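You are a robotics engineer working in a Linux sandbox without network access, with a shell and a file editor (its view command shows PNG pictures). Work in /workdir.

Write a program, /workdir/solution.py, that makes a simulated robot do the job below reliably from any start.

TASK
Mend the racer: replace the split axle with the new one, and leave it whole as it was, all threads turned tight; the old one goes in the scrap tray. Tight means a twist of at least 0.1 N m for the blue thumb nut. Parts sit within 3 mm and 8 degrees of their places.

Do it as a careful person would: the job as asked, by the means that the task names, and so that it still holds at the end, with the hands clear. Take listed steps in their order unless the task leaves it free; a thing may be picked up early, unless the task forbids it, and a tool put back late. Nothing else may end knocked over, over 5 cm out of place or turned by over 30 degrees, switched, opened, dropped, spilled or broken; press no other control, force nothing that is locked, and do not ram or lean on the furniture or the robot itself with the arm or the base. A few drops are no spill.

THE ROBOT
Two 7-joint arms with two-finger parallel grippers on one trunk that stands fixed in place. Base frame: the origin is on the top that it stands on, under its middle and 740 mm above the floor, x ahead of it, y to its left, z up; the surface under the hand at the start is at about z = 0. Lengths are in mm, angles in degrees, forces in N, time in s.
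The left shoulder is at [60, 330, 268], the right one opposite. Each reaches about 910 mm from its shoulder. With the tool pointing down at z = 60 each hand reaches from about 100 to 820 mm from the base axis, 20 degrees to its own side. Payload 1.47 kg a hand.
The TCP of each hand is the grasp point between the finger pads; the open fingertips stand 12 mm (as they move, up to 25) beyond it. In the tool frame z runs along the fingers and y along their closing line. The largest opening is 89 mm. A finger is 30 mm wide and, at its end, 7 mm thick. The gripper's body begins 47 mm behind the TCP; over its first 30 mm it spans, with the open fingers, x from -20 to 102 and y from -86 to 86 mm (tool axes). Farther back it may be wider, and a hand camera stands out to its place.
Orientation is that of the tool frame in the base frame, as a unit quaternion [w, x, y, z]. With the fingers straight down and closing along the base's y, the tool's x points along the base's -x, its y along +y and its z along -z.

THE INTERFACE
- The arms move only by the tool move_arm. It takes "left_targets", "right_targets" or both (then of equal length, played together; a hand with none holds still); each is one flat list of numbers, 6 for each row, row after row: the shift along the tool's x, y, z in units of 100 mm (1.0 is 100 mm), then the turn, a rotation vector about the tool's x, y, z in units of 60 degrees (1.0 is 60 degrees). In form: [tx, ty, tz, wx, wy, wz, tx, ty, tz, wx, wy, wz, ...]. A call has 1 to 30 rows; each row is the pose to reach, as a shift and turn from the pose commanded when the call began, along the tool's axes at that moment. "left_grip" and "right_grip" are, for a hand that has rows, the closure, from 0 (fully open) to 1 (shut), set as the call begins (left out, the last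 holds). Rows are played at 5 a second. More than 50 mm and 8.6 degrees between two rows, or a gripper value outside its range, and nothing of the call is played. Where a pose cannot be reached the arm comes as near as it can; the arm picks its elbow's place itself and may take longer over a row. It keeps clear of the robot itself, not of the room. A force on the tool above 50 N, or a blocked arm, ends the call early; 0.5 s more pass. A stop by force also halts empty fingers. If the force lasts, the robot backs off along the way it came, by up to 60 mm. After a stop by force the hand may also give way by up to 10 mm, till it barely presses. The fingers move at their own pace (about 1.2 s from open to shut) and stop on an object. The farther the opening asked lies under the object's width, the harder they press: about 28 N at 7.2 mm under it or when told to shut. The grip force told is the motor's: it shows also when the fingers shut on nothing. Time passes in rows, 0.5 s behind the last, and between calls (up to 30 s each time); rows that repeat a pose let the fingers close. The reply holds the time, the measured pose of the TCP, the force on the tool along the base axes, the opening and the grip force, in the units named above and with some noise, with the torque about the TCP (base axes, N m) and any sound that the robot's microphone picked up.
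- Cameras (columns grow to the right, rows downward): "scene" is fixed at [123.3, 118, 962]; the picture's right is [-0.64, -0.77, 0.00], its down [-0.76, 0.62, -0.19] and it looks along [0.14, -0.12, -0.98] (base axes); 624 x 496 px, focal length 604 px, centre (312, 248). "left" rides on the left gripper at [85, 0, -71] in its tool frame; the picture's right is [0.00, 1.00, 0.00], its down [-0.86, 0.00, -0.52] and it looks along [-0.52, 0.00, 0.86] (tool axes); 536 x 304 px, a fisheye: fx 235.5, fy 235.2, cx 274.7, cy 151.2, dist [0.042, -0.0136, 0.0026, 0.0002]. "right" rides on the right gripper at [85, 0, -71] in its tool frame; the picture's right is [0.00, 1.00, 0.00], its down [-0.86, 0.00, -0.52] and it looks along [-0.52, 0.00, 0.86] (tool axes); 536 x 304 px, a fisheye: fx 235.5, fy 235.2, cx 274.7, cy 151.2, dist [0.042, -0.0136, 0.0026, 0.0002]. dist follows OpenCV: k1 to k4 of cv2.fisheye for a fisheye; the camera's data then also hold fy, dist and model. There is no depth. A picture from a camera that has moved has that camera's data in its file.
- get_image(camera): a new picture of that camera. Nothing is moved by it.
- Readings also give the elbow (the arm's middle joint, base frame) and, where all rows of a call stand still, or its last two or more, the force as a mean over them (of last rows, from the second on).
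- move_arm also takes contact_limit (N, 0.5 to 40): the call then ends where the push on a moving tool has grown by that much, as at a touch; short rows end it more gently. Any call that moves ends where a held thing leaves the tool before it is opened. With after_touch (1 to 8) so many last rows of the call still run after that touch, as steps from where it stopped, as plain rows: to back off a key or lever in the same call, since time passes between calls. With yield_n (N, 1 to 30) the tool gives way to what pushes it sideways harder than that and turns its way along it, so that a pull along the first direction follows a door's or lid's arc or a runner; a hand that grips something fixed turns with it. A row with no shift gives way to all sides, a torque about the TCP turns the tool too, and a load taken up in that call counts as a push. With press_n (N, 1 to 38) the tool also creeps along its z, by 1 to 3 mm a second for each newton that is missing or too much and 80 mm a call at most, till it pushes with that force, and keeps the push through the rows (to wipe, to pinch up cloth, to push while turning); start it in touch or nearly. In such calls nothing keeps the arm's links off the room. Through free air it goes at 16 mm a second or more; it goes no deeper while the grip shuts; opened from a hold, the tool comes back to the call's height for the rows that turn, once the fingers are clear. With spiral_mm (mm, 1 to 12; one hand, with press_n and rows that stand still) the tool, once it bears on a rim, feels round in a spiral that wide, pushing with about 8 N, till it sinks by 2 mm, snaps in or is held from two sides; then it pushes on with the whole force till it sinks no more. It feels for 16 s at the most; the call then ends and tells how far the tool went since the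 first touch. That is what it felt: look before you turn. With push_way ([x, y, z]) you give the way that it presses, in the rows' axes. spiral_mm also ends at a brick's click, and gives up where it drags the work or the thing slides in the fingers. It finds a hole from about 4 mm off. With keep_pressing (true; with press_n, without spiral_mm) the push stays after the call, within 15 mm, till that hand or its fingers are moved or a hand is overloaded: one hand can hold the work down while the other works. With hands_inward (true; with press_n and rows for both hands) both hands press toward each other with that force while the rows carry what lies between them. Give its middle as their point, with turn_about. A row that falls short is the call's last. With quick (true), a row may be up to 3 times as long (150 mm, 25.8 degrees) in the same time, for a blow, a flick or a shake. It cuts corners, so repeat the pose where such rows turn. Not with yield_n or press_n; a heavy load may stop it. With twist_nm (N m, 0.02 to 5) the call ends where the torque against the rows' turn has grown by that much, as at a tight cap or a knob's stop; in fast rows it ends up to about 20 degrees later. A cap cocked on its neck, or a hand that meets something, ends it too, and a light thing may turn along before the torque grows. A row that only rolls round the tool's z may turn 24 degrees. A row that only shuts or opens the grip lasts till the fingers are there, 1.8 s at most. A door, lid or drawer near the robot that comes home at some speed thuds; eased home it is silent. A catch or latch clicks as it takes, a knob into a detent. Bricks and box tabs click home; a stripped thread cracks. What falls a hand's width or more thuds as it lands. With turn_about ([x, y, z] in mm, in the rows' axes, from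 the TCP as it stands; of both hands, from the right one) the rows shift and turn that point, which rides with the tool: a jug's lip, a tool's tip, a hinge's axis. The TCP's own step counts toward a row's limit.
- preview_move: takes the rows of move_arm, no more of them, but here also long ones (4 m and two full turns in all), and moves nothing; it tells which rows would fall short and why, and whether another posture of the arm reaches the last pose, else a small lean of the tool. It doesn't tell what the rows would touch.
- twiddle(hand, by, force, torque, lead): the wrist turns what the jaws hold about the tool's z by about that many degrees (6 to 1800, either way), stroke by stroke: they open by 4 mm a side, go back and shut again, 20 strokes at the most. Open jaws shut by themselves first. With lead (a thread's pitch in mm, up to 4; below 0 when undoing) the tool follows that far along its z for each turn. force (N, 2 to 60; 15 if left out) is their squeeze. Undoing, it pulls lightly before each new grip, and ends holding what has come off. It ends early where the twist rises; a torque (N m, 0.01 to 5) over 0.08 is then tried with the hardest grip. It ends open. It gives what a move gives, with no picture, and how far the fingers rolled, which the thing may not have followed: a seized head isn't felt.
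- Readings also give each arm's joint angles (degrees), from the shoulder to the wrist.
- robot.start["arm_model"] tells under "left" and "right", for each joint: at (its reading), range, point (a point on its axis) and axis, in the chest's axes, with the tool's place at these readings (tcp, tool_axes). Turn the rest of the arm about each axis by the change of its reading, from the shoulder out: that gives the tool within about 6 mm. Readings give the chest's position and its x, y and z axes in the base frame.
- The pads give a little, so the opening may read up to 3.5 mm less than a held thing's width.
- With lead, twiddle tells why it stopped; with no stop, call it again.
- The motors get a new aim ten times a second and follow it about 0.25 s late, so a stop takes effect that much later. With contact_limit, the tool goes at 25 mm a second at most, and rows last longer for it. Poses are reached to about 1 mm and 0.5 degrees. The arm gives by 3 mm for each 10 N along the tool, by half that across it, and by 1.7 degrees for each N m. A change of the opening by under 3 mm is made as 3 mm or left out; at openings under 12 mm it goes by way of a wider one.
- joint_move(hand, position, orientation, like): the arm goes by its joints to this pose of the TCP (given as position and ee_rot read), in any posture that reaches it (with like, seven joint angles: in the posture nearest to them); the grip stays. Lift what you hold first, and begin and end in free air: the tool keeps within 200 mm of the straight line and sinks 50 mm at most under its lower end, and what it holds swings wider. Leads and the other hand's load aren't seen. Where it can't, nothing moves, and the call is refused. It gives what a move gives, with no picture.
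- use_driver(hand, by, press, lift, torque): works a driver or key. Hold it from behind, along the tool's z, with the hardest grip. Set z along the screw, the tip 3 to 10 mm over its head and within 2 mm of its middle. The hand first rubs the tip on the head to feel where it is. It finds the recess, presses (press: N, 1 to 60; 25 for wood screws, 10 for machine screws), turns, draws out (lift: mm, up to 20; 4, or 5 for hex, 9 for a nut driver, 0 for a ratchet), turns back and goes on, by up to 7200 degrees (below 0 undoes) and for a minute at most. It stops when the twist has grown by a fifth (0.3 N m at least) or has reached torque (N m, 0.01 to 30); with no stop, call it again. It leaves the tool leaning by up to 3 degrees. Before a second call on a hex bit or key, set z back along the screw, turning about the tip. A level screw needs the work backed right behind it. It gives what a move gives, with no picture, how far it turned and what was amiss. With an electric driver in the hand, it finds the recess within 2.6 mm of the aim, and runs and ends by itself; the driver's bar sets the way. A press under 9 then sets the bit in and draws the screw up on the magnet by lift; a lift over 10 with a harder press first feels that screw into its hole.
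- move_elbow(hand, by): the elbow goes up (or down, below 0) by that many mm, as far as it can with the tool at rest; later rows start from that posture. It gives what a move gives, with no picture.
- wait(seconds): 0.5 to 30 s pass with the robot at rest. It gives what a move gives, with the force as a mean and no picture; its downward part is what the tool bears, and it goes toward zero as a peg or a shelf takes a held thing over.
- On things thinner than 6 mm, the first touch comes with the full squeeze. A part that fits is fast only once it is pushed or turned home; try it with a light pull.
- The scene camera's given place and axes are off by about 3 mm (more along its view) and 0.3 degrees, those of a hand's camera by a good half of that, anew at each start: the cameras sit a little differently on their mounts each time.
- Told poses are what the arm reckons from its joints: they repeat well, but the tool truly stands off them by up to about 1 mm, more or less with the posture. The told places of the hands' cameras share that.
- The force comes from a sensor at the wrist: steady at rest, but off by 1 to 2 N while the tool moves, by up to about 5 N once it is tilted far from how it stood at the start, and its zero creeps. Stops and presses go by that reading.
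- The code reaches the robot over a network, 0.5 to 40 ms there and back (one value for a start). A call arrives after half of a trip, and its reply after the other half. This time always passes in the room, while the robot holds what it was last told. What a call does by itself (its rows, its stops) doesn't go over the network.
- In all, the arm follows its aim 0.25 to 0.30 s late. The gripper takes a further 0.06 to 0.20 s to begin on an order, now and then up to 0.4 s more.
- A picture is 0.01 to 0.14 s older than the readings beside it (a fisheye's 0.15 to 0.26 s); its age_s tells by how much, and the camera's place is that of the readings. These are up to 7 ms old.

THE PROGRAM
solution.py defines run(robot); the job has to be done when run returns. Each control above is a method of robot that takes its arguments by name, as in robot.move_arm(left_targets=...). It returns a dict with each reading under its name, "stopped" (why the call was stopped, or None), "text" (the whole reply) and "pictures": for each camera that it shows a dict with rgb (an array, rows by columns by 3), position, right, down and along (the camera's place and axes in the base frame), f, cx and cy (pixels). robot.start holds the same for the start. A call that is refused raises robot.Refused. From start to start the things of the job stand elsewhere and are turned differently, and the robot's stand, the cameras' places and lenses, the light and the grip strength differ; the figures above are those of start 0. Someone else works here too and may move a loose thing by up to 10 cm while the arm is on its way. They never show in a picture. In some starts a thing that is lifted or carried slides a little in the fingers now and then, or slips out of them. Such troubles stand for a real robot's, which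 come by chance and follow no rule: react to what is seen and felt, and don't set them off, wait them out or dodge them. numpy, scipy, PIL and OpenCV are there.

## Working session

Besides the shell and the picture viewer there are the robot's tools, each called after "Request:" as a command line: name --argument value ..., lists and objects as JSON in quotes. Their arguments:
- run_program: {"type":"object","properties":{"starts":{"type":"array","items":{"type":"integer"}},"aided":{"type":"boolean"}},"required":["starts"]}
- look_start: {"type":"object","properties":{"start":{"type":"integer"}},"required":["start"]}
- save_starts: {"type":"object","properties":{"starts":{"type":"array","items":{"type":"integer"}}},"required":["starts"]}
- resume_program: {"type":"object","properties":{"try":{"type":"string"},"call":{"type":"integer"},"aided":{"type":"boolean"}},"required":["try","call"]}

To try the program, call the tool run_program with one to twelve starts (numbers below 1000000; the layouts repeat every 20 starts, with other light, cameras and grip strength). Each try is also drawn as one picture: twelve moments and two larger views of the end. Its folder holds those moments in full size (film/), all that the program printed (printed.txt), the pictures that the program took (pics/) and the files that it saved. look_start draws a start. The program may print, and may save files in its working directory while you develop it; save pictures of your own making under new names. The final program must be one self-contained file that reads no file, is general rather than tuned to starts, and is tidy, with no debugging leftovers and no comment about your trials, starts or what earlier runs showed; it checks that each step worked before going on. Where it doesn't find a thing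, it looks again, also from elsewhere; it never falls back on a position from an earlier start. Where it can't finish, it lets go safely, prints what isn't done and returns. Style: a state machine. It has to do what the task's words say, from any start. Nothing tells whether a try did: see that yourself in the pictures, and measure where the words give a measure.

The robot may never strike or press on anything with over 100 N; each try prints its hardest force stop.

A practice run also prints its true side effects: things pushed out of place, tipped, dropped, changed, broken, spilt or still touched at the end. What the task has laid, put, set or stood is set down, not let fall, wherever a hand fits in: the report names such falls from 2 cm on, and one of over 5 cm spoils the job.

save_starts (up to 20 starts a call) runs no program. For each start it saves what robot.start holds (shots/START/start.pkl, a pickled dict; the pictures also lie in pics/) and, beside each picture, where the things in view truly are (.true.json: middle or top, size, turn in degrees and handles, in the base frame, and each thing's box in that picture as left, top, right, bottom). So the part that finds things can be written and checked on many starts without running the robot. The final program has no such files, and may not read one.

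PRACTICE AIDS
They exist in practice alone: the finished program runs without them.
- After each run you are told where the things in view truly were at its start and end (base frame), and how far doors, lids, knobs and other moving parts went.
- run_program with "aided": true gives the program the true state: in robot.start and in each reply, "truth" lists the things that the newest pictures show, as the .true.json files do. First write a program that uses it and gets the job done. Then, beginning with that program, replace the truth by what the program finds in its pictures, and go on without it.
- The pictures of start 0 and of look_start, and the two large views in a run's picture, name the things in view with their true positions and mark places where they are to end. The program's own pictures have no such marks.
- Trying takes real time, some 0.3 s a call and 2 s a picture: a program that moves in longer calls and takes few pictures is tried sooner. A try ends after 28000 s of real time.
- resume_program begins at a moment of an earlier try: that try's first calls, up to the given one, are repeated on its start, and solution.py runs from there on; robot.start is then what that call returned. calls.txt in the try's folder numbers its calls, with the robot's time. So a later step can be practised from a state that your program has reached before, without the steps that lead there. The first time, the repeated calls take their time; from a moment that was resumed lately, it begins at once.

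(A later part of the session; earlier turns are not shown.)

```bash
cd /workdir && ls && wc -l src/*.py && cat build.sh && cat dev/hook.py
```

```text
__pycache__
build.sh
dev
pics
runs
shots
solution.py
src
src_014
start0
   81 src/a_head.py
   78 src/b_solids.py
  133 src/c_parts.py
  204 src/d_vision.py
  156 src/e_search.py
  128 src/f_arm.py
  680 src/g_job.py
 1460 total
#!/bin/bash
# build.sh [dev]
cd /workdir
cat src/[a-z]_*.py > solution.py
if [ "$1" = dev ]; then
  echo; echo "STATES = $(python - <<'P'
import re
s=open('/workdir/src/g_job.py').read(); s=s[s.index('# ---- states'):]
print(re.findall(r'\n    def (\w+)\(self\):', s))
P
)" >> solution.py; cat dev/hook.py >> solution.py
fi
python -m py_compile solution.py && wc -l solution.py


# ===== dev hook =====
import pickle, traceback, builtins
_LOG = open('log.txt', 'w')
def _log(*a): _LOG.write(' '.join(str(x) for x in a) + '\n'); _LOG.flush()
_G = dict(t=0, state='', n=0, truth=None, calls=0)
def print(*a):
    _log('PRINT', *a)
    if a[0].startswith(('Not', 'The')): builtins.print(_G['t'], str(a)[:60])
def _six(T): return np.round(np.r_[T[:3, 3], turn_of(T)], 1).tolist()
class _Robot:
    def __init__(self, robot): self._r = robot; self.start = robot.start; self.Refused = robot.Refused
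    def __getattr__(self, name):
        def call(**kw):
            r = getattr(self._r, name)(**kw); _G['calls'] += 1
            if name == 'preview_move': _log('    preview', len(kw.get('right_targets', [])) // 6, r['text'][:200].replace('\n', ' '))
            if 'truth' in r and name == 'get_image': _G['truth'] = r['truth']
            if 'right_position' in r:
                _G['t'] = r['time_s']
                rows = kw.get('right_targets', [])
                o = {k: (round(v, 2) if isinstance(v, float) else v) for k, v in kw.items() if not k.endswith('targets')}
                extra = [l[:150] for l in r['text'].split('\n') if not l.startswith(('left', 'right_', 'time_s', 'chest', 'stops so', 'right joints allow'))]
                last = np.round(np.array(rows[-6:]) * (100, 100, 100, 60, 60, 60), 1).tolist() if rows else ''
                _log(f"  #{_G['calls']} {r['time_s']} {name[:5]} {len(rows)//6} {last} {o or ''} -> {r['right_position']} F{r.get('right_mean force', r['right_ft_force'])} Mz {r['right_moment'][2]} o{r['right_opening']} J{np.round(r['right_joint angles']).astype(int).tolist()}", extra or '')
            return r
        return call
_Shot = Shot.__init__
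def _shot(self, picture, camera, fingers=()):
    _Shot(self, picture, camera, fingers)
    job = _G['job']; self.n = _G['n']; _G['n'] += 1
    if SAVE: pickle.dump(dict(pic=picture, camera=camera, fingers=list(fingers), tool=job.arm.tool, opening=job.arm.opening, truth=_G['truth'], state=_G['state'], t=_G['t'], in_hand=job.in_hand,
        part=job.part and job.part.name, things={p.name: (p.pose, getattr(p, 'place', None)) for p in job.parts + [job.racer, job.tray]}), open(f's{self.n:03d}.pkl', 'wb'))
    T = [f"{t['name'].split()[-1] if 'axle' not in t['name'] else t['name'].split()[0]}{tuple(int(v) for v in t['centre'])}y{t['yaw']:.0f}t{t['tilt']}" for t in (_G['truth'] or []) if 'centre' in t and any(k in t['name'] for k in ('nut', 'wing', 'body', 'axle', 'chassis', 'tray', 'board'))]
    _log(f"  #{_G['calls']} SHOT {self.n}", *T)
Shot.__init__ = _shot
_fit = fit
def fit(shots, shape, guess, *a, **k):
    T, ag, M = _fit(shots, shape, guess, *a, **k)
    names = ['axle' if 'axle' in p.name else 'nut' if 'nut' in p.name else p.name for p in _G['job'].parts + [_G['job'].racer, _G['job'].tray] if p.shape is shape] or ['held']
    if not _G.get('quiet'): _log('    fit', names[0], [s.n for s in shots], 'at', _six(T), 'moved', _six(inverse(guess) @ T), f'agree {ag:.2f}', _six(M) if k.get('calibrate') else '')
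    return T, ag, M
def _wrap(name):
    f = getattr(Job, name)
    def g(self):
        _G['state'] = name; _log('STATE', name, self.part and self.part.name, self.goal, _G['t'], '#', _G['calls'])
        if name in KEEP: pickle.dump(_dump(self), open(f"job{_G['calls']}.pkl", 'wb'))
        return f(self)
    g.__name__ = name; setattr(Job, name, g)
def _dump(job):
    return dict(mount=job.mount, things={p.name: (p.pose, getattr(p, 'place', None)) for p in job.parts + [job.racer, job.tray]}, spots={p.name: T for p, T in job.spots.items()},
                loose=[p.name for p in job.loose_nuts], wide=[s.n for s in job.wide_shots])
DROP = 0.3; SEED = 1; FLIP = 0.7
SAVE = True; KEEP = ('inspect',)
for _n in STATES: _wrap(_n)
_hunt = hunt
def hunt(shots, part, *a):
    _G['quiet'] = True; T, ag = _hunt(shots, part, *a); _G['quiet'] = False
    key = 'nut' if 'nut' in part.name else part.name; c = apply(T, middle(part.shape))
    tr = sorted([t for t in (_G['truth'] or []) if key in t['name'] and 'centre' in t], key=lambda t: np.linalg.norm(c - t['centre']))[:1]
    _log('    HUNT', part.name, [s.n for s in shots], c.round(1).tolist(), f'h{heading(T):.0f} t{tilt(T):.0f} agree {ag:.2f}', 'true', [(t['centre'], t['yaw'], t['tilt']) for t in tr])
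    return T, ag
_easiest = Job.easiest
def _e(self, options, others):
    b = _easiest(self, options, others); T = b[0]
    if _G['state'] != 'x': _log('    EASY', T[:3, 3].round().tolist(), f'lean {180 - tilt(T):.0f} z{T[:3, 2].round(2).tolist()} w{b[1].width} room {clearance(placed(T, hand_shape(b[1].open)), others):.1f} wrist {self.arm.wrist_at(T):.0f}')
    return b
Job.easiest = _e
_find = Job.find
def _f(self, thing):
    _find(self, thing)
    if _G['state'] == 'grasp' and thing in self.nuts and self.goal == 'racer' and thing.place == 'board' and _G['rnd'].random() < FLIP * (not _G.get('flipped') and not any('nut' in k[0] for k, v in _G['drops'].items() if v)):
        _G['flipped'] = True; self.upside_down.add(thing); _log('DROP FLIP', thing.name)
Job.find = _f
_play = Arm.play
def _p(self, rows, rest=0, opening=None, **o):
    job = _G['job']; rnd = _G['rnd']
    if opening is not None and job.hold is not None and opening == job.hold.shut: _G['drop'] = None
    if job.in_hand is not None and job.part.place is None and _G['state'] in ('lay_aside', 'scrap', 'seat') and not o and opening is None:
        if _G.get('drop') is None:
            n = _G['drops'][job.part.name, job.goal]
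            _G['drop'] = _G['t'] + rnd.uniform(0.3, 5.0) if rnd.random() < DROP * (n < 1) else 1e9
        k = max(int((_G['drop'] - _G['t']) / 0.2), 0)
        if k < len(rows):
            _G['drop'] = 1e9; _G['drops'][job.part.name, job.goal] += 1
            P = [np.eye(4)] + [pose(r[:3], r[3:]) for r in rows]
            if k: _play(self, rows[:k])
            _log('DROP', job.part.name, job.goal, (self.tool[:3, 3] - job.racer.pose[:3, 3]).round().tolist())
            _play(self, [(*T[:3, 3], *turn_of(T)) for T in (inverse(P[k]) @ Q for Q in P[k + 1:k + 4])], 1, min(job.hold.width + 8, OPEN))
            _play(self, [np.zeros(6)], 0, job.hold.shut)
            return False
    return _play(self, rows, rest, opening, **o)
Arm.play = _p
def run(robot):
    _G['rnd'] = np.random.default_rng(int(robot.start['pictures']['right']['rgb'].sum()) + SEED); _G['drops'] = Counter()
    job = _G['job'] = Job(_Robot(robot))
    try: job.run()
    except Exception: builtins.print(traceback.format_exc()[-1500:]); _log(traceback.format_exc())
```

```bash
cd /workdir && cat src/g_job.py
```

```text
# ------------------------------------------------------------------------------------------------ the job

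HOVER = 115.0       # TCP height for a close look
ALOFT = 210.0       # for a look round a place
LOOKOUT = 300.0     # for a wide look
WRIST = 135.0       # a stroke turns the last joint between minus and plus this
THREAD = 7.0        # how far above its home a nut leaves the thread
TIGHT = 0.15        # N m, well over the twist asked for
OUTREACH = 430.0    # how far ahead the hand may go to look before it knows where the kit stands
ATTEMPTS = 14       # at each move of a part
LOOKOUTS = ((-200, 180), (-400, 90), (0, 180), (-200, 0), (200, 180))   # y and heading of the wide looks
IN_HAND = (1, 0.3, 3, 0.3, 4, 0.3)      # spreads of a held part's slide; the pads leave it three ways to go
ON_RACER = (2, 2, 4, 2, 2, 2)           # spreads of a part about its home
ODDMENTS = [('hidden', box((-1000, 1000), (-1000, 1000), (0, 36)))]     # what may lie about unseen
PECKS = [(0, 0)] + [(radius * np.cos(angle), radius * np.sin(angle))    # where to feel for a part's place
                    for radius, count in ((1.4, 6), (2.8, 10)) for angle in np.arange(count) * 2 * np.pi / count]


def righting(in_hand, share=1.0):
    """The way down in the tool frame that sets a held part most nearly upright, as far as the hand can lean."""
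    x, y, z = -in_hand[:3, 2]
    pitch = np.clip(np.arctan2(-x, z), *np.radians((-25, 82))) * share * min(np.hypot(x, z) / 0.5, 1)
    roll = np.clip(np.arcsin(np.clip(y, -1, 1)), *np.radians((-40, 40))) * share
    return np.array([-np.sin(pitch) * np.cos(roll), np.sin(roll), np.cos(pitch) * np.cos(roll)])


def drawn_back(tool):
    """The tool's pose drawn back along the fingers; the more it leans, the more room it leaves a part to tip over."""
    return tool @ pose((0, 0, -30 - (180 - tilt(tool))))


def overhang(hand, points, down):
    """How much lower than the part the hand reaches with this way down; all in the tool frame."""
    return max(0, (hand @ down).max() - (points @ down).max())


def awkwardness(in_hand, down, fall):
    """The cost of letting a part go askew and from a height; from 60 degrees on it may not tip into lying flat."""
    askew = np.degrees(np.arccos(np.clip(-down @ in_hand[:3, 2], -1, 1)))
    return 3 * askew + 6 * np.clip(askew - 60, 0, 35) + 3 * fall


class Job:
    """The state machine. Each state is a method that returns the next one; Trouble leads to recover."""

    def __init__(self, robot):
        self.robot = robot
        self.arm, self.idle_arm = Arm(robot, 'right'), Arm(robot, 'left')
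        self.mount = inverse(self.arm.tool) @ told_camera(robot.start['pictures']['right'])
        self.nuts = [make_nut('front nut', (34, 0, 63)), make_nut('rear nut', (-44, 0, 68))]
        self.covers = self.nuts + [make_wing(), make_body()]        # in the order in which they come off
        self.old_axle, self.new_axle = make_axle('split axle', squeeze=10), make_axle('new axle', squeeze=6.5)
        self.new_axle.place = 'board'
        self.parts = self.covers + [self.old_axle, self.new_axle]
        self.racer, self.tray = Thing('racer', []), Thing('scrap tray', TRAY, period=180)
        self.wide_shots = []            # they show where the board is bare
        self.spots = {}                 # where the parts are laid aside
        self.loose_nuts = set()
        self.upside_down = set()        # nuts found out by touch, as their two faces look alike
        self.part = self.goal = None    # the move at hand: to 'board', 'tray' or 'racer'
        self.hold = None                # how the part is held
        self.in_hand = None             # its pose in the tool frame
        self.first_seen = None          # that pose as last fitted to a picture, with the fit's bias
        self.unloaded = 0.0             # the force reading with nothing hanging on the hand
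        self.failed_grips = []          # the tool's poses tried in vain since a part was last lifted
        self.followed = []              # the sightings gone after since the last move was chosen
        self.attempts = Counter()       # at each move
        self.troubles = 0               # since the last move was chosen

    def run(self):
        state = self.make_room
        while state:
            try:
                state = state()
            except (Trouble, self.robot.Refused, np.linalg.LinAlgError) as trouble:
                print(f'{state.__name__}: {trouble}')
                self.troubles += 1
                state = None if state == self.give_up else self.recover if self.troubles < 5 else self.give_up

    # ---- what is where

    def place_racer(self, T):
        """Note the racer's pose, and with it its present shape and the poses of the parts on it."""
        mounted = [part for part in self.parts if part.place == 'racer']
        self.racer.shape = CHASSIS + [solid for part in mounted for solid in placed(part.home, part.shape)]
        self.racer.pose = T
        for part in mounted:
            part.pose = None if T is None else T @ part.home

    def solids_but(self, thing):
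        """All that is known to be on the table, other than the thing."""
        held = self.part if self.in_hand is not None else None
        parts = [part for part in self.parts if thing is not self.racer or part.place != 'racer']
        solids = [solid for other in parts + [self.tray] if other not in (thing, held) for solid in other.solids()]
        if thing is not self.racer and self.racer.pose is not None:
            solids += placed(self.racer.pose, CHASSIS + CRADLE)
        return solids

    def obstacles(self, thing=None):
        """What the hand has to keep clear of, other than the thing."""
        return self.solids_but(thing) + ([] if self.racer.pose is None else placed(self.racer.pose, BACKDROP))

    def is_in_range(self, T):
        """Whether the hand may go to the place."""
        if T[0, 3] < 70 or not 100 < np.linalg.norm(T[:2, 3] - self.arm.shoulder) < 720:
            return False
        if self.racer.pose is None:
            return T[0, 3] < OUTREACH
        T = inverse(self.racer.pose) @ T
        return T[0, 3] > -520 and clearance(placed(T, NUT), BACKDROP) > 1

    def load(self):
        """The held part's solids in the tool frame."""
        return [] if self.in_hand is None else [('hidden', solid) for _, solid in placed(self.in_hand, self.part.shape)]

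    def is_home(self, part):
        """Whether the part sits in its place; a nut may stand anywhere on its stud."""
        home = self.racer.pose @ part.home
        if part in self.nuts:
            home = shifted(home, (0, 0, np.clip(part.pose[2, 3] - home[2, 3], 0, THREAD)))
        return part.is_near(part.pose, home, 2.5, 10 if part in self.nuts else 4)

    def height_on_stud(self, nut):
        return nut.pose[2, 3] - nut.home[2, 3]

    def free_spot(self, part):
        """The nearest place on the board with room for the part, and for the hand beside the whole racer."""
        plan = Plan(None, self.racer.pose[:3, 3], 400, BOARD, 3.0)
        bare = np.zeros((plan.size, plan.size), np.uint8)
        for plan.shot in self.wide_shots:
            bare[plan.view([plan.shot.maps['board'] * plan.shot.visible()])[..., 0] > 0.5] = 1
        bare = cv2.morphologyEx(bare, cv2.MORPH_CLOSE, np.ones((2, 2), np.uint8))
        taken = self.solids_but(part)
        for cover in self.covers:
            taken += placed(self.racer.pose @ cover.home, cover.shape)
            if cover is not part and cover in self.spots and self.old_axle.place == 'racer':
                taken += placed(self.spots[cover], cover.shape)
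        room = cv2.distanceTransform(plan.cover(bare, taken, 0), cv2.DIST_L2, 5) * plan.step
        footprint = plan.cover(np.zeros_like(bare), placed(part.lying(self.racer.pose), part.shape), 1)
        margin = int(part.radius / plan.step) + 1
        window = slice(plan.size // 2 - margin, plan.size // 2 + margin + 1)
        room = cv2.erode(room, footprint[window, window])[::2, ::2]
        places = plan.place(*np.indices(bare.shape))[::2, ::2][room > 15]
        costs = np.linalg.norm(places - part.pose[:3, 3], axis=1) - 20 * np.minimum(room[room > 15], 32)
        hand = placed(part.holds[0].tool, hand_shape(part.holds[0].open))
        for x, y, _ in places[np.argsort(costs)]:
            spot = flat(x, y, part.rest, heading(self.racer.pose))
            if np.linalg.norm(spot[:2, 3] - self.arm.shoulder) > 230 and clearance(placed(spot, hand), taken) > 3:
                return spot
        raise Trouble(f'there is no room for the {part.name}')

    # ---- seeing

    def look(self, in_the_way=()):
        arm, picture = self.arm, self.robot.get_image(camera='right')['pictures']['right']
        return Shot(picture, arm.tool @ self.mount, placed(arm.tool, [*finger_shape(arm.opening), *in_the_way]))

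    def look_from(self, view):
        """Take a picture from the pose, or from as near to it as the arm and the things on the table allow."""
        hand = placed(view, hand_shape(OPEN) + self.load())
        view = shifted(view, UP * max(0, rise_over(hand, self.obstacles() + ODDMENTS)))
        outward = np.r_[view[:2, 3] - self.arm.shoulder, 0]
        while self.arm.cramp(view):
            view = shifted(view, 5 * outward / np.linalg.norm(outward))
        self.travel(view, rest=2, opening=OPEN if self.in_hand is None else None)
        return self.look(self.load())

    def look_at_scene(self):
        picture = self.robot.get_image(camera='scene')['pictures']['scene']
        return Shot(picture, told_camera(picture))

    def wide_looks(self):
        """Pictures of the table from one place after another."""
        yield self.wide_shots[-1] if self.wide_shots and not self.part else self.look_at_scene()
        for y, yaw in LOOKOUTS:
            yield self.look_from(upright(330, y, LOOKOUT, yaw))
            yield self.look_at_scene()

    def sightings(self, thing):
        """Poses at which the thing may be: where it last was, then what the wide looks turn up."""
        if thing.pose is not None:
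            yield thing.pose
        for sure in (1.15, 0.8):
            for shot in self.wide_looks():
                for score, T in search(shot, thing, (300, -80), 560, self.solids_but(thing), self.is_in_range):
                    if score > sure and sum(thing is other and apart(T, U) < 20 for other, U in self.followed) < 2:
                        self.followed.append((thing, T))
                        yield T

    def glance(self, thing, T):
        """Measure a thing that lies flat near the pose from right above; tells whether it is there."""
        is_part, others = thing in self.parts, self.solids_but(thing)
        for _ in range(3):
            view = self.best_grip(thing, T)[0] if is_part else upright(*T[:3, 3], 180)
            shots = [self.look_from(upright(*T[:2, 3], HOVER, heading(view)))]
            fits = [fit(shots, thing.shape, T @ flat(0, 0, 0, yaw), thing.spread(PLANAR), others) for yaw in (0, 90)]
            seen, agreement, _ = max(fits, key=lambda item: item[1])
            afloat = fit(shots, thing.shape, seen, thing.spread(AFLOAT), others, reaches=(5, 3, 2))[0]
            if agreement < (0.7 if is_part else 0.5) or is_part and abs(afloat[2, 3] - seen[2, 3]) > 3.5:
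                return False
            if apart(seen, T) < 8:
                thing.pose = seen
                return True
            T = seen
        return False

    def locate(self, part, T):
        """Measure a part that lies anyhow from three sides, first from high up; tells whether it is near the pose."""
        top = UP if part.pose is None else UP + part.pose[:3, 2]
        for height, half, least in ((ALOFT, 140, 0.35), (HOVER, 30 + part.radius / 2, 0.5)):
            centre = apply(T, middle(part.shape))
            view = upright(*centre[:2], height, 0)
            side = np.sign(self.arm.joints[6])
            rolls = [side * wrist - self.arm.wrist_at(view) for wrist in (110, 0, -110)]
            shots = [self.look_from(view @ flat(0, 0, 0, roll)) for roll in rolls]
            T, agreement = hunt(shots, part, centre, half, self.solids_but(part))
            if agreement < least:
                return False
            part.pose = T
        if part.axis is not None:
            part.pose = spun(T @ pose(turn=(180 * (T[:3, 2] @ top < 0), 0, 0)), part.axis, UP)
        if part.is_near(part.pose, part.lying(part.pose), 3, 20):
            T, as_flat, _ = fit(shots, part.shape, part.lying(part.pose), part.spread(PLANAR), self.solids_but(part))
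            if as_flat > agreement - 0.05:
                part.pose = T
        return True

    def find(self, thing):
        """Have a close look at a loose thing, and search for it if it isn't where it was."""
        last = thing.pose
        if thing is self.tray or last is None:
            found = any(self.glance(thing, T) for T in self.sightings(thing))
        elif thing.place and self.glance(thing, last):
            return
        else:
            found = any(self.locate(thing, T) for T in self.sightings(thing))
            if found and self.is_home(thing):
                thing.place = 'racer'
            elif not thing.is_near(thing.pose, last, 15, 8):
                thing.place = None
        if not found:
            raise Trouble(f'the {thing.name} is nowhere to be seen')

    def see_in_hand(self, guess):
        """The held part's pose in the tool frame in a new picture, and how many pixels that is off the guess."""
        part, shot, guess = self.part, self.look(), self.arm.tool @ guess
        squashed = placed(np.diag([1, min(self.arm.opening / self.hold.width, 1), 1, 1]), part.shape)
        fits = [fit([shot], squashed, guess, part.spread(IN_HAND), self.solids_but(part), reaches=reaches)
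                for reaches in ((4, 3, 2), (14, 8, 5, 3, 2))]
        T, agreement, _ = fits[int(fits[1][1] > fits[0][1] + 0.03)]
        if agreement < 0.35 or not self.arm.has(self.hold):
            raise Trouble(f'the {part.name} is not in the fingers as it should be')
        before, after = (shot.pixels(apply(guessed, corners(part.shape))) for guessed in (guess, T))
        return inverse(self.arm.tool) @ T, np.linalg.norm(after - before, axis=1).mean()

    def follow_slide(self):
        """Take up whatever the held part has slid since it was last seen."""
        seen, pixels = self.see_in_hand(self.first_seen)
        if pixels > 1.3:
            self.in_hand = self.in_hand @ inverse(self.first_seen) @ seen
            self.first_seen = seen

    # ---- choosing how to take and to lay a part

    def easiest(self, options, others):
        """The best of the options (cost, tool's pose, hold, ...) once lean, reach and the hand's room are counted."""
        arm = self.arm

        def strain(tool):
            misses = sum(distance < 10 and angle < 12 for distance, angle in (gap(tool, T) for T in self.failed_grips))
            return 180 - tilt(tool) + 2 * arm.cramp(tool) + 0.1 * max(abs(arm.wrist_at(tool) + 30), 90) + 15 * misses
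< truncated lines 272-366 >
...thread; tells whether nothing stopped that."""
        arm, nut = self.arm, self.part
        before = arm.joints[6]
        done = arm.roll(angle, angle * PITCH / 360, **options)
        height = self.height_on_stud(nut) - (arm.joints[6] - before) * PITCH / 360
        nut.pose = at_height(nut.pose, nut.home[2, 3] + np.clip(height, 0, THREAD))
        return done

    def regrip(self, wrist):
        """Let go of the nut, turn the wrist back and take it again."""
        arm, nut = self.arm, self.part
        arm.fingers(self.hold.width + 9)
        arm.roll(wrist - arm.joints[6], arm.tool[2, 3] - (nut.pose @ self.hold.tool)[2, 3], rest=1)
        self.unloaded = arm.force[2]
        arm.fingers(self.hold.shut)
        self.in_hand = inverse(self.hold.tool)
        if not arm.has(self.hold):
            raise Trouble(f'the {nut.name} is no longer between the fingers')

    def tighten(self):
        """Turn the nut on in small steps; tells whether it got tight, or still runs free."""
        twists = []
        while len(twists) < 8 or max(twists[-8:]) > 0.05:
            if len(twists) > 40:
                raise Trouble(f'the {self.part.name} does not get tight')
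            if self.arm.joints[6] > WRIST + 15:
                self.regrip(0)
            self.turn_nut(4, rest=2)
            twists.append(self.arm.twist)
            if sum(twist >= TIGHT for twist in twists) == 2 or twists[-1] > 1.4 * TIGHT:
                return True
        return False

    def let_go(self):
        """Open the fingers and draw the hand back along them."""
        arm = self.arm
        self.part.pose = arm.tool @ self.in_hand
        self.in_hand = None
        arm.fingers(min(self.hold.width + 11, OPEN))
        arm.go(drawn_back(arm.tool), step=15)

    def put_down(self, tool):
        """Bring the hand over the pose and lower it till the held part bears there; then let go."""
        arm, part = self.arm, self.part
        self.travel(shifted(tool, UP * 25))
        clear = arm.move(shifted(tool, UP * 7), step=4, contact_limit=4)
        touched = not clear or not arm.move(shifted(tool, UP * -12), step=1, contact_limit=3)
        if not arm.has(self.hold) or not touched or arm.tool[2, 3] > tool[2, 3] + 15:
            raise Trouble(f'the {part.name} did not come to rest where it should')
        self.let_go()

    def set_down(self, spot, place):
        """Lay the held part on the spot, and note whether it should now lie flat there."""
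        arm, part = self.arm, self.part
        tool, spot = self.best_lay(spot)
        self.put_down(tool)
        if part.is_near(part.pose, spot, 20, 10):
            part.pose, part.place = at_height(part.lying(part.pose), spot[2, 3]), place
        else:
            part.pose = spot
            arm.go(at_height(arm.tool, ALOFT))

    # ---- states

    def make_room(self):
        """Park the left arm, and bring the right one into its working posture."""
        for arm in (self.idle_arm, self.arm):
            arm.go(at_height(arm.tool, max(arm.tool[2, 3], 360)), opening=OPEN)
        self.idle_arm.move(upright(300, 480, 360, 180))
        self.arm.move(upright(330, -330, 380, 180))
        self.arm.straighten()
        return self.find_racer

    def find_racer(self):
        """Find the racer, and from four sides measure both its place and the camera's on the hand."""
        self.place_racer(None)
        for T in self.sightings(self.racer):
            shot = self.look_from(upright(*apply(T, (0, -40, 0))[:2], 220, heading(T) + 90))
            T, agreement, _ = fit([shot], self.racer.shape, T, others=self.solids_but(self.racer))
            if agreement < 0.5:
                continue
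            self.place_racer(T)
            views = ((-5, 90), (-25, 0), (-5, -90), (15, -160))
            shots = [self.look_from(T @ upright(x, 0, HOVER, yaw)) for x, yaw in views] + [shot]
            T, agreement, change = fit(shots, self.racer.shape, T, others=self.solids_but(self.racer), calibrate=True)
            if agreement > 0.5:
                self.mount = self.mount @ change
                self.place_racer(T)
                self.wide_shots += shots
                return self.inspect if self.part else self.survey
            self.place_racer(None)
        raise Trouble('the racer is nowhere to be seen')

    def survey(self):
        """Find the tray and the new axle, and choose where to lay the parts, the largest first."""
        self.find(self.tray)
        self.find(self.new_axle)
        self.wide_shots.append(self.look_at_scene())
        for part in reversed(self.covers):
            self.spots[part] = self.free_spot(part)
        return self.inspect

    def inspect(self):
        """Measure the racer anew, and see that each part on it is in its place."""
        T = self.racer.pose
        self.place_racer(T)
        shots = [self.look_from(T @ upright(x, 0, HOVER, yaw)) for x, yaw in ((-5, 90), (-40, 0))]
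        T, agreement, _ = fit(shots, self.racer.shape, T, others=self.solids_but(self.racer))
        if agreement < 0.3:
            self.racer.pose = None
            raise Trouble('the racer is not where it was')
        self.place_racer(T)
        strays = [solid for part in self.parts if part.place is None for solid in part.solids()]
        for part in self.parts:
            if part.place == 'racer' and clearance(part.solids(), strays) >= 10:
                part.pose, agreement, _ = fit(shots, part.shape, part.pose, part.spread(ON_RACER),
                                              self.solids_but(part), reaches=(8, 5, 3, 2))
                if agreement < 0.55 or not self.is_home(part):
                    part.place = None
                    self.find(part)
            if part in self.nuts and (part.place != 'racer' or self.height_on_stud(part) > 2.5):
                self.loose_nuts.add(part)
        return self.choose

    def choose(self):
        """Take off all that covers the lowest missing part, clear the split axle away, and then fit that part."""
        order = [self.new_axle] + self.covers[::-1]
        missing = [part for part in order if part.place != 'racer' or part in self.loose_nuts]
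        above = order[order.index(missing[0]) + 1:] if missing else []
        moves = [(part, 'board') for part in above[::-1] if part.place != 'board']
        moves += [(self.old_axle, 'tray')] * (self.old_axle.place != 'tray') + [(part, 'racer') for part in missing]
        if not moves:
            return self.finish
        self.part, self.goal = moves[0]
        self.attempts[moves[0]] += 1
        self.troubles, self.followed = 0, []
        return self.grasp if self.attempts[moves[0]] <= ATTEMPTS else self.give_up

    def grasp(self):
        """Come down over the part, close the fingers, and see that they have it."""
        arm, part = self.arm, self.part
        if part.place == 'racer':
            self.hold = part.holds[0]
            grip = flat(*part.pose[:3, 3], heading(self.racer.pose if part.axis else part.pose)) @ self.hold.tool
            in_hand = inverse(self.hold.tool)
        else:
            self.find(part)
            if part.place == 'racer':
                return self.inspect
            choice = self.tipping_grip if part in self.upside_down and part.place == 'board' else self.best_grip
            grip, self.hold, in_hand = choice(part, part.pose)
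        self.failed_grips.append(grip)
        arm.fingers(self.hold.open)
        self.travel(grip @ pose((0, 0, -32)), rest=2)
        self.unloaded = arm.force[2]
        if arm.move(grip, step=5, contact_limit=5):
            arm.settle(grip)
        elif gap(arm.tool, grip)[0] < 4:
            in_hand = pose((0, 0, (inverse(arm.tool) @ grip)[2, 3])) @ in_hand
        else:
            raise Trouble(f'the fingers met something on their way to the {part.name}')
        arm.fingers(self.hold.shut)
        if not arm.has(self.hold):
            raise Trouble(f'the fingers missed the {part.name}')
        self.in_hand = in_hand
        if part in self.nuts and part.place == 'racer':
            return self.screw_down if self.goal == 'racer' else self.unscrew
        return self.lift

    def unscrew(self):
        """Turn the nut off, stroke by stroke, till a light pull finds it free."""
        nut = self.part
        self.loose_nuts.add(nut)
        for _ in range(16):
            self.regrip(WRIST)
            if not self.turn_nut(-WRIST - self.arm.joints[6]):
                raise Trouble(f'turning the {nut.name} was stopped')
            if self.height_on_stud(nut) > THREAD - 0.7 and self.comes_free(3):
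                return self.lift
        raise Trouble(f'the {nut.name} does not come off')

    def lift(self):
        """Lift the part clear of where it sat, and see how it lies in the fingers if it is to be fitted."""
        part = self.part
        fit_next = self.goal == 'racer' and self.is_held_true() and part not in self.upside_down
        if fit_next:
            self.first_seen, pixels = self.see_in_hand(self.in_hand)
            fit_next = pixels < 6
        if not self.comes_free(6):
            self.let_go()
            raise Trouble(f'the {part.name} sticks')
        self.failed_grips.clear()
        part.place = None
        self.place_racer(self.racer.pose)
        if self.hold is FINGERTIPS:
            return self.turn_over
        return self.seat if fit_next else self.scrap if self.goal == 'tray' else self.lay_aside

    def lay_aside(self):
        """Set the part down on a free spot of the board."""
        part = self.part
        self.spots[part] = self.free_spot(part)
        self.set_down(self.spots[part], 'board')
        self.find(part)
        return self.inspect

    def turn_over(self):
        """Stand a nut that lay the wrong way up on its rim; from there it is righted like any part that lies askew."""
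        nut = self.part
        x, y, _ = self.free_spot(nut)[:3, 3]
        leaning = pose(turn=(0, -65, 0)) @ self.hold.tool
        options = [(0, flat(x, y, BOARD + nut.radius, yaw) @ leaning, self.hold) for yaw in range(0, 360, 15)]
        self.put_down(self.easiest(options, self.obstacles(nut))[0])
        nut.pose = nut.pose @ pose(turn=(180, 0, 0))
        self.upside_down.discard(nut)
        self.arm.go(at_height(self.arm.tool, ALOFT))
        return self.inspect

    def scrap(self):
        """Set the split axle down in the tray, and see that it lies in there."""
        part, tray = self.part, self.tray
        self.find(tray)
        self.set_down(flat(*tray.pose[:2, 3], part.rest + 4, heading(tray.pose)), 'tray')
        self.find(part)
        self.find(tray)
        if apart(part.pose, tray.pose) > 50:
            part.place = None
        return self.inspect

    def seat(self):
        """Lower the part into its place by touch, feeling round about if it catches."""
        arm, part = self.arm, self.part
        is_nut = part in self.nuts
        homes = [self.racer.pose @ part.home @ flat(0, 0, 0, yaw) for yaw in range(0, 360, part.period or 15)]
        home = min(homes, key=lambda T: abs(arm.wrist_at(T @ inverse(self.in_hand)) + WRIST * is_nut))
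        self.travel(shifted(home @ inverse(self.in_hand), UP * (part.entry + 8)), rest=2)
        self.unloaded = arm.force[2]
        self.follow_slide()
        seated = shifted(home @ inverse(self.in_hand), UP * THREAD * is_nut)
        over = part.entry + 3 - THREAD * is_nut
        for dx, dy in PECKS:
            arm.settle(shifted(seated, (dx, dy, over)))
            arm.move(shifted(seated, (dx, dy, -5)), step=1, contact_limit=part.push)
            if not arm.has(self.hold):
                raise Trouble(f'the {part.name} left the fingers')
            if arm.tool[2, 3] < seated[2, 3] + (2 if is_nut else 6) or not self.comes_free(4):
                part.place = 'racer'
                if is_nut:
                    part.pose = shifted(home, UP * THREAD)
                    return self.take_back if arm.tool[2, 3] < seated[2, 3] - 3.5 else self.screw_down
                self.let_go()
                return self.inspect
            arm.go(at_height(arm.tool, seated[2, 3] + over), step=4)
        raise Trouble(f'the {part.name} does not go into its place')

    def screw_down(self):
        """Run the nut down till the twist rises, then tighten it."""
        arm, nut = self.arm, self.part
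        for _ in range(16):
            if arm.joints[6] > WRIST - 30:
                self.regrip(-WRIST)
            runs_free = self.turn_nut(WRIST - arm.joints[6], rate=12, twist_nm=0.07) and arm.twist < 0.07
            if not runs_free and self.tighten():
                self.loose_nuts.discard(nut)
                self.let_go()
                return self.inspect
        return self.take_back

    def take_back(self):
        """A nut that slides down its stud, or turns on it without end, is the wrong way up."""
        if not self.comes_free(3):
            raise Trouble(f'the {self.part.name} is on its thread, but does not get tight')
        self.upside_down.add(self.part)
        return self.lift

    def recover(self):
        """Lay aside what the hand still carries; else get it free, and look for a part that it lost."""
        arm, part = self.arm, self.part
        arm.read(self.robot.wait(seconds=1.0))
        if self.in_hand is not None and part.place is None:
            part.pose = arm.tool @ self.in_hand
            if arm.has(self.hold):
                arm.straighten()
                return self.lay_aside
        self.in_hand = None
        arm.fingers(min(arm.opening + 20, OPEN))
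        arm.move(arm.tool @ pose((0, 0, -30)), step=15)
        arm.straighten()
        if self.racer.pose is None:
            return self.make_room
        if part is None:
            return self.survey
        if part.place != 'racer':
            self.find(part)
        return self.inspect

    def finish(self):
        self.arm.rise(150, step=30)
        print('The racer is whole again with its new axle and tight nuts; the split axle is in the scrap tray.')

    def give_up(self):
        """Let go safely, and tell what is left undone."""
        missing = [part for part in [self.new_axle] + self.covers if part.place != 'racer']
        undone = [f'the {part.name} is not on the racer' for part in missing]
        undone += [f'the {nut.name} is not tight' for nut in self.loose_nuts]
        undone += ['the split axle is not in the scrap tray'] * (self.old_axle.place != 'tray')
        print('Not done:', '; '.join(undone) or 'the last check of the racer')
        if self.in_hand is not None and self.arm.has(self.hold) and self.part.place is None:
            self.arm.move(at_height(self.arm.tool, 20), step=2, contact_limit=3)
        self.arm.fingers(min(self.arm.opening + 15, OPEN))
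        self.arm.move(at_height(self.arm.tool, 250))


def run(robot):
    Job(robot).run()
```

```bash
cd /workdir && sed -n 262,372p src/g_job.py
```

```text
    # ---- choosing how to take and to lay a part

    def easiest(self, options, others):
        """The best of the options (cost, tool's pose, hold, ...) once lean, reach and the hand's room are counted."""
        arm = self.arm

        def strain(tool):
            misses = sum(distance < 10 and angle < 12 for distance, angle in (gap(tool, T) for T in self.failed_grips))
            return 180 - tilt(tool) + 2 * arm.cramp(tool) + 0.1 * max(abs(arm.wrist_at(tool) + 30), 90) + 15 * misses

        options = [(cost + strain(tool), tool, *rest) for cost, tool, *rest in options]
        best, least = None, np.inf
        for cost, tool, hold, *rest in sorted(options, key=lambda option: option[0]):
            if cost < least:
                room = clearance(placed(tool, hand_shape(hold.open)), others, 4.0)
                cost += 5 * (4 - room) + 1000 * (room < 0.1)
            if cost < least and not (arm.reaches(tool) and arm.reaches(shifted(drawn_back(tool), 30 * UP))):
                cost += 2000
            if cost < least:
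                best, least = (tool, hold, *rest), cost
        return best

    def best_grip(self, part, T):
        """The tool's pose, the hold and the part's pose in the tool frame, to take a loose part that lies at T."""
        points, options = corners(part.shape), []
        ground = min(apply(T, points)[:, 2].min(), BOARD) + 1
        for hold in part.holds + part.makeshifts:
            hand = corners(hand_shape(hold.width))
            for swing in np.arange(-180, 180, 7.5):
                for side in (0, 180):
                    tool = T @ hold.frame @ pose(turn=(0, swing, 0)) @ flat(0, 0, 0, side) @ hold.tool
                    if tilt(tool) < 125:
                        continue
                    too_low = max(0, ground - apply(tool, hand)[:, 2].min())
                    tool = shifted(tool, UP * too_low)
                    in_hand = inverse(tool) @ T
                    if part.axis == 1:
                        in_hand = spun(in_hand, 1, -UP)
                    down = righting(in_hand)
                    cost = awkwardness(in_hand, down, overhang(hand, apply(in_hand, points), down))
                    cost += 0.6 * np.degrees(np.arccos(down[2])) + too_low ** 2 + 30 * (hold in part.makeshifts)
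                    options.append((cost, tool, hold, in_hand))
        return self.easiest(options, self.obstacles(part) + placed(T, part.shape))

    def tipping_grip(self, nut, T):
        """The same for a nut that is to be stood on its rim: the hand leans back, to have a quarter turn ahead."""
        tools = [T @ flat(0, 0, 0, yaw) @ pose(turn=(0, 25, 0)) @ FINGERTIPS.tool for yaw in range(0, 360, 15)]
        return self.easiest([(0, tool, FINGERTIPS, inverse(tool) @ T) for tool in tools], self.obstacles(nut))

    def best_lay(self, spot):
        """The tool's pose that sets the held part on the spot, flat or else so that it tips over into lying flat."""
        part, options, others = self.part, [], self.obstacles(self.part)
        points, centre = corners(part.shape), pose(middle(part.shape))
        hand = corners(hand_shape(self.hold.width))
        floor = apply(spot, points)[:, 2].min()
        for yaw in range(0, 360, 30):
            T = spot @ centre @ flat(0, 0, 0, yaw) @ inverse(centre)
            tool = T @ inverse(self.in_hand)
            as_planned = part.period == 0 or yaw % part.period == 0
            if not as_planned and clearance(placed(T, part.shape), others) < 10:
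                continue
            for share in (1, 0.9, 0.8, 0.65, 0.5):
                down = righting(self.in_hand, share)
                tip = pose(turn=Rotation.align_vectors([-UP], [tool[:3, :3] @ down])[0].as_rotvec(degrees=True))
                pivot = pose(min(apply(T, points), key=lambda point: tip[2, :3] @ point))
                fall = overhang(hand, apply(self.in_hand, points), down)
                tipped = shifted(pivot @ tip @ inverse(pivot) @ tool, UP * (floor + fall - pivot[2, 3]))
                options.append((awkwardness(self.in_hand, down, fall) + 30 * (not as_planned), tipped, self.hold, T))
        tool, _, T = self.easiest(options, others)
        return tool, T

    def is_held_true(self):
        """Whether the part can be put into the racer as it is held."""
        return self.hold in self.part.holds and tilt(self.in_hand) > (177 if self.part in self.nuts else 170)

    # ---- moving

    def travel(self, target, **options):
        """Go up, across and down to the pose, just high enough to clear what lies under the way."""
        arm = self.arm
        load, others = hand_shape(arm.opening) + self.load(), self.obstacles() + ODDMENTS
        step = 30 if self.in_hand is None else 15
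        if arm.is_contorted():
            arm.straighten()
        for _ in range(3):
            way = [at_height(arm.tool @ T, 0) for T in arm.path(target, 20, 15)]
            level = max(target[2, 3], *(rise_over(placed(T, load), others) for T in way))
            if arm.tool[2, 3] > level - 3:
                break
            arm.go(at_height(arm.tool, level), step=step)
        if target[2, 3] < level - 2:
            arm.go(at_height(target, level), step=step)
        arm.go(target, step=step, **options)

    def comes_free(self, by):
        """Lift the part a little; if the racer hangs on it, lower it again."""
        self.arm.rise(by, step=3, rest=3)
        if self.arm.force[2] > self.unloaded - 1.8:
            return True
        self.arm.rise(-by, step=3)
        return False

    def turn_nut(self, angle, **options):
        """Turn the held nut clockwise, following its thread; tells whether nothing stopped that."""
        arm, nut = self.arm, self.part
        before = arm.joints[6]
        done = arm.roll(angle, angle * PITCH / 360, **options)
        height = self.height_on_stud(nut) - (arm.joints[6] - before) * PITCH / 360
        nut.pose = at_height(nut.pose, nut.home[2, 3] + np.clip(height, 0, THREAD))
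        return done
```

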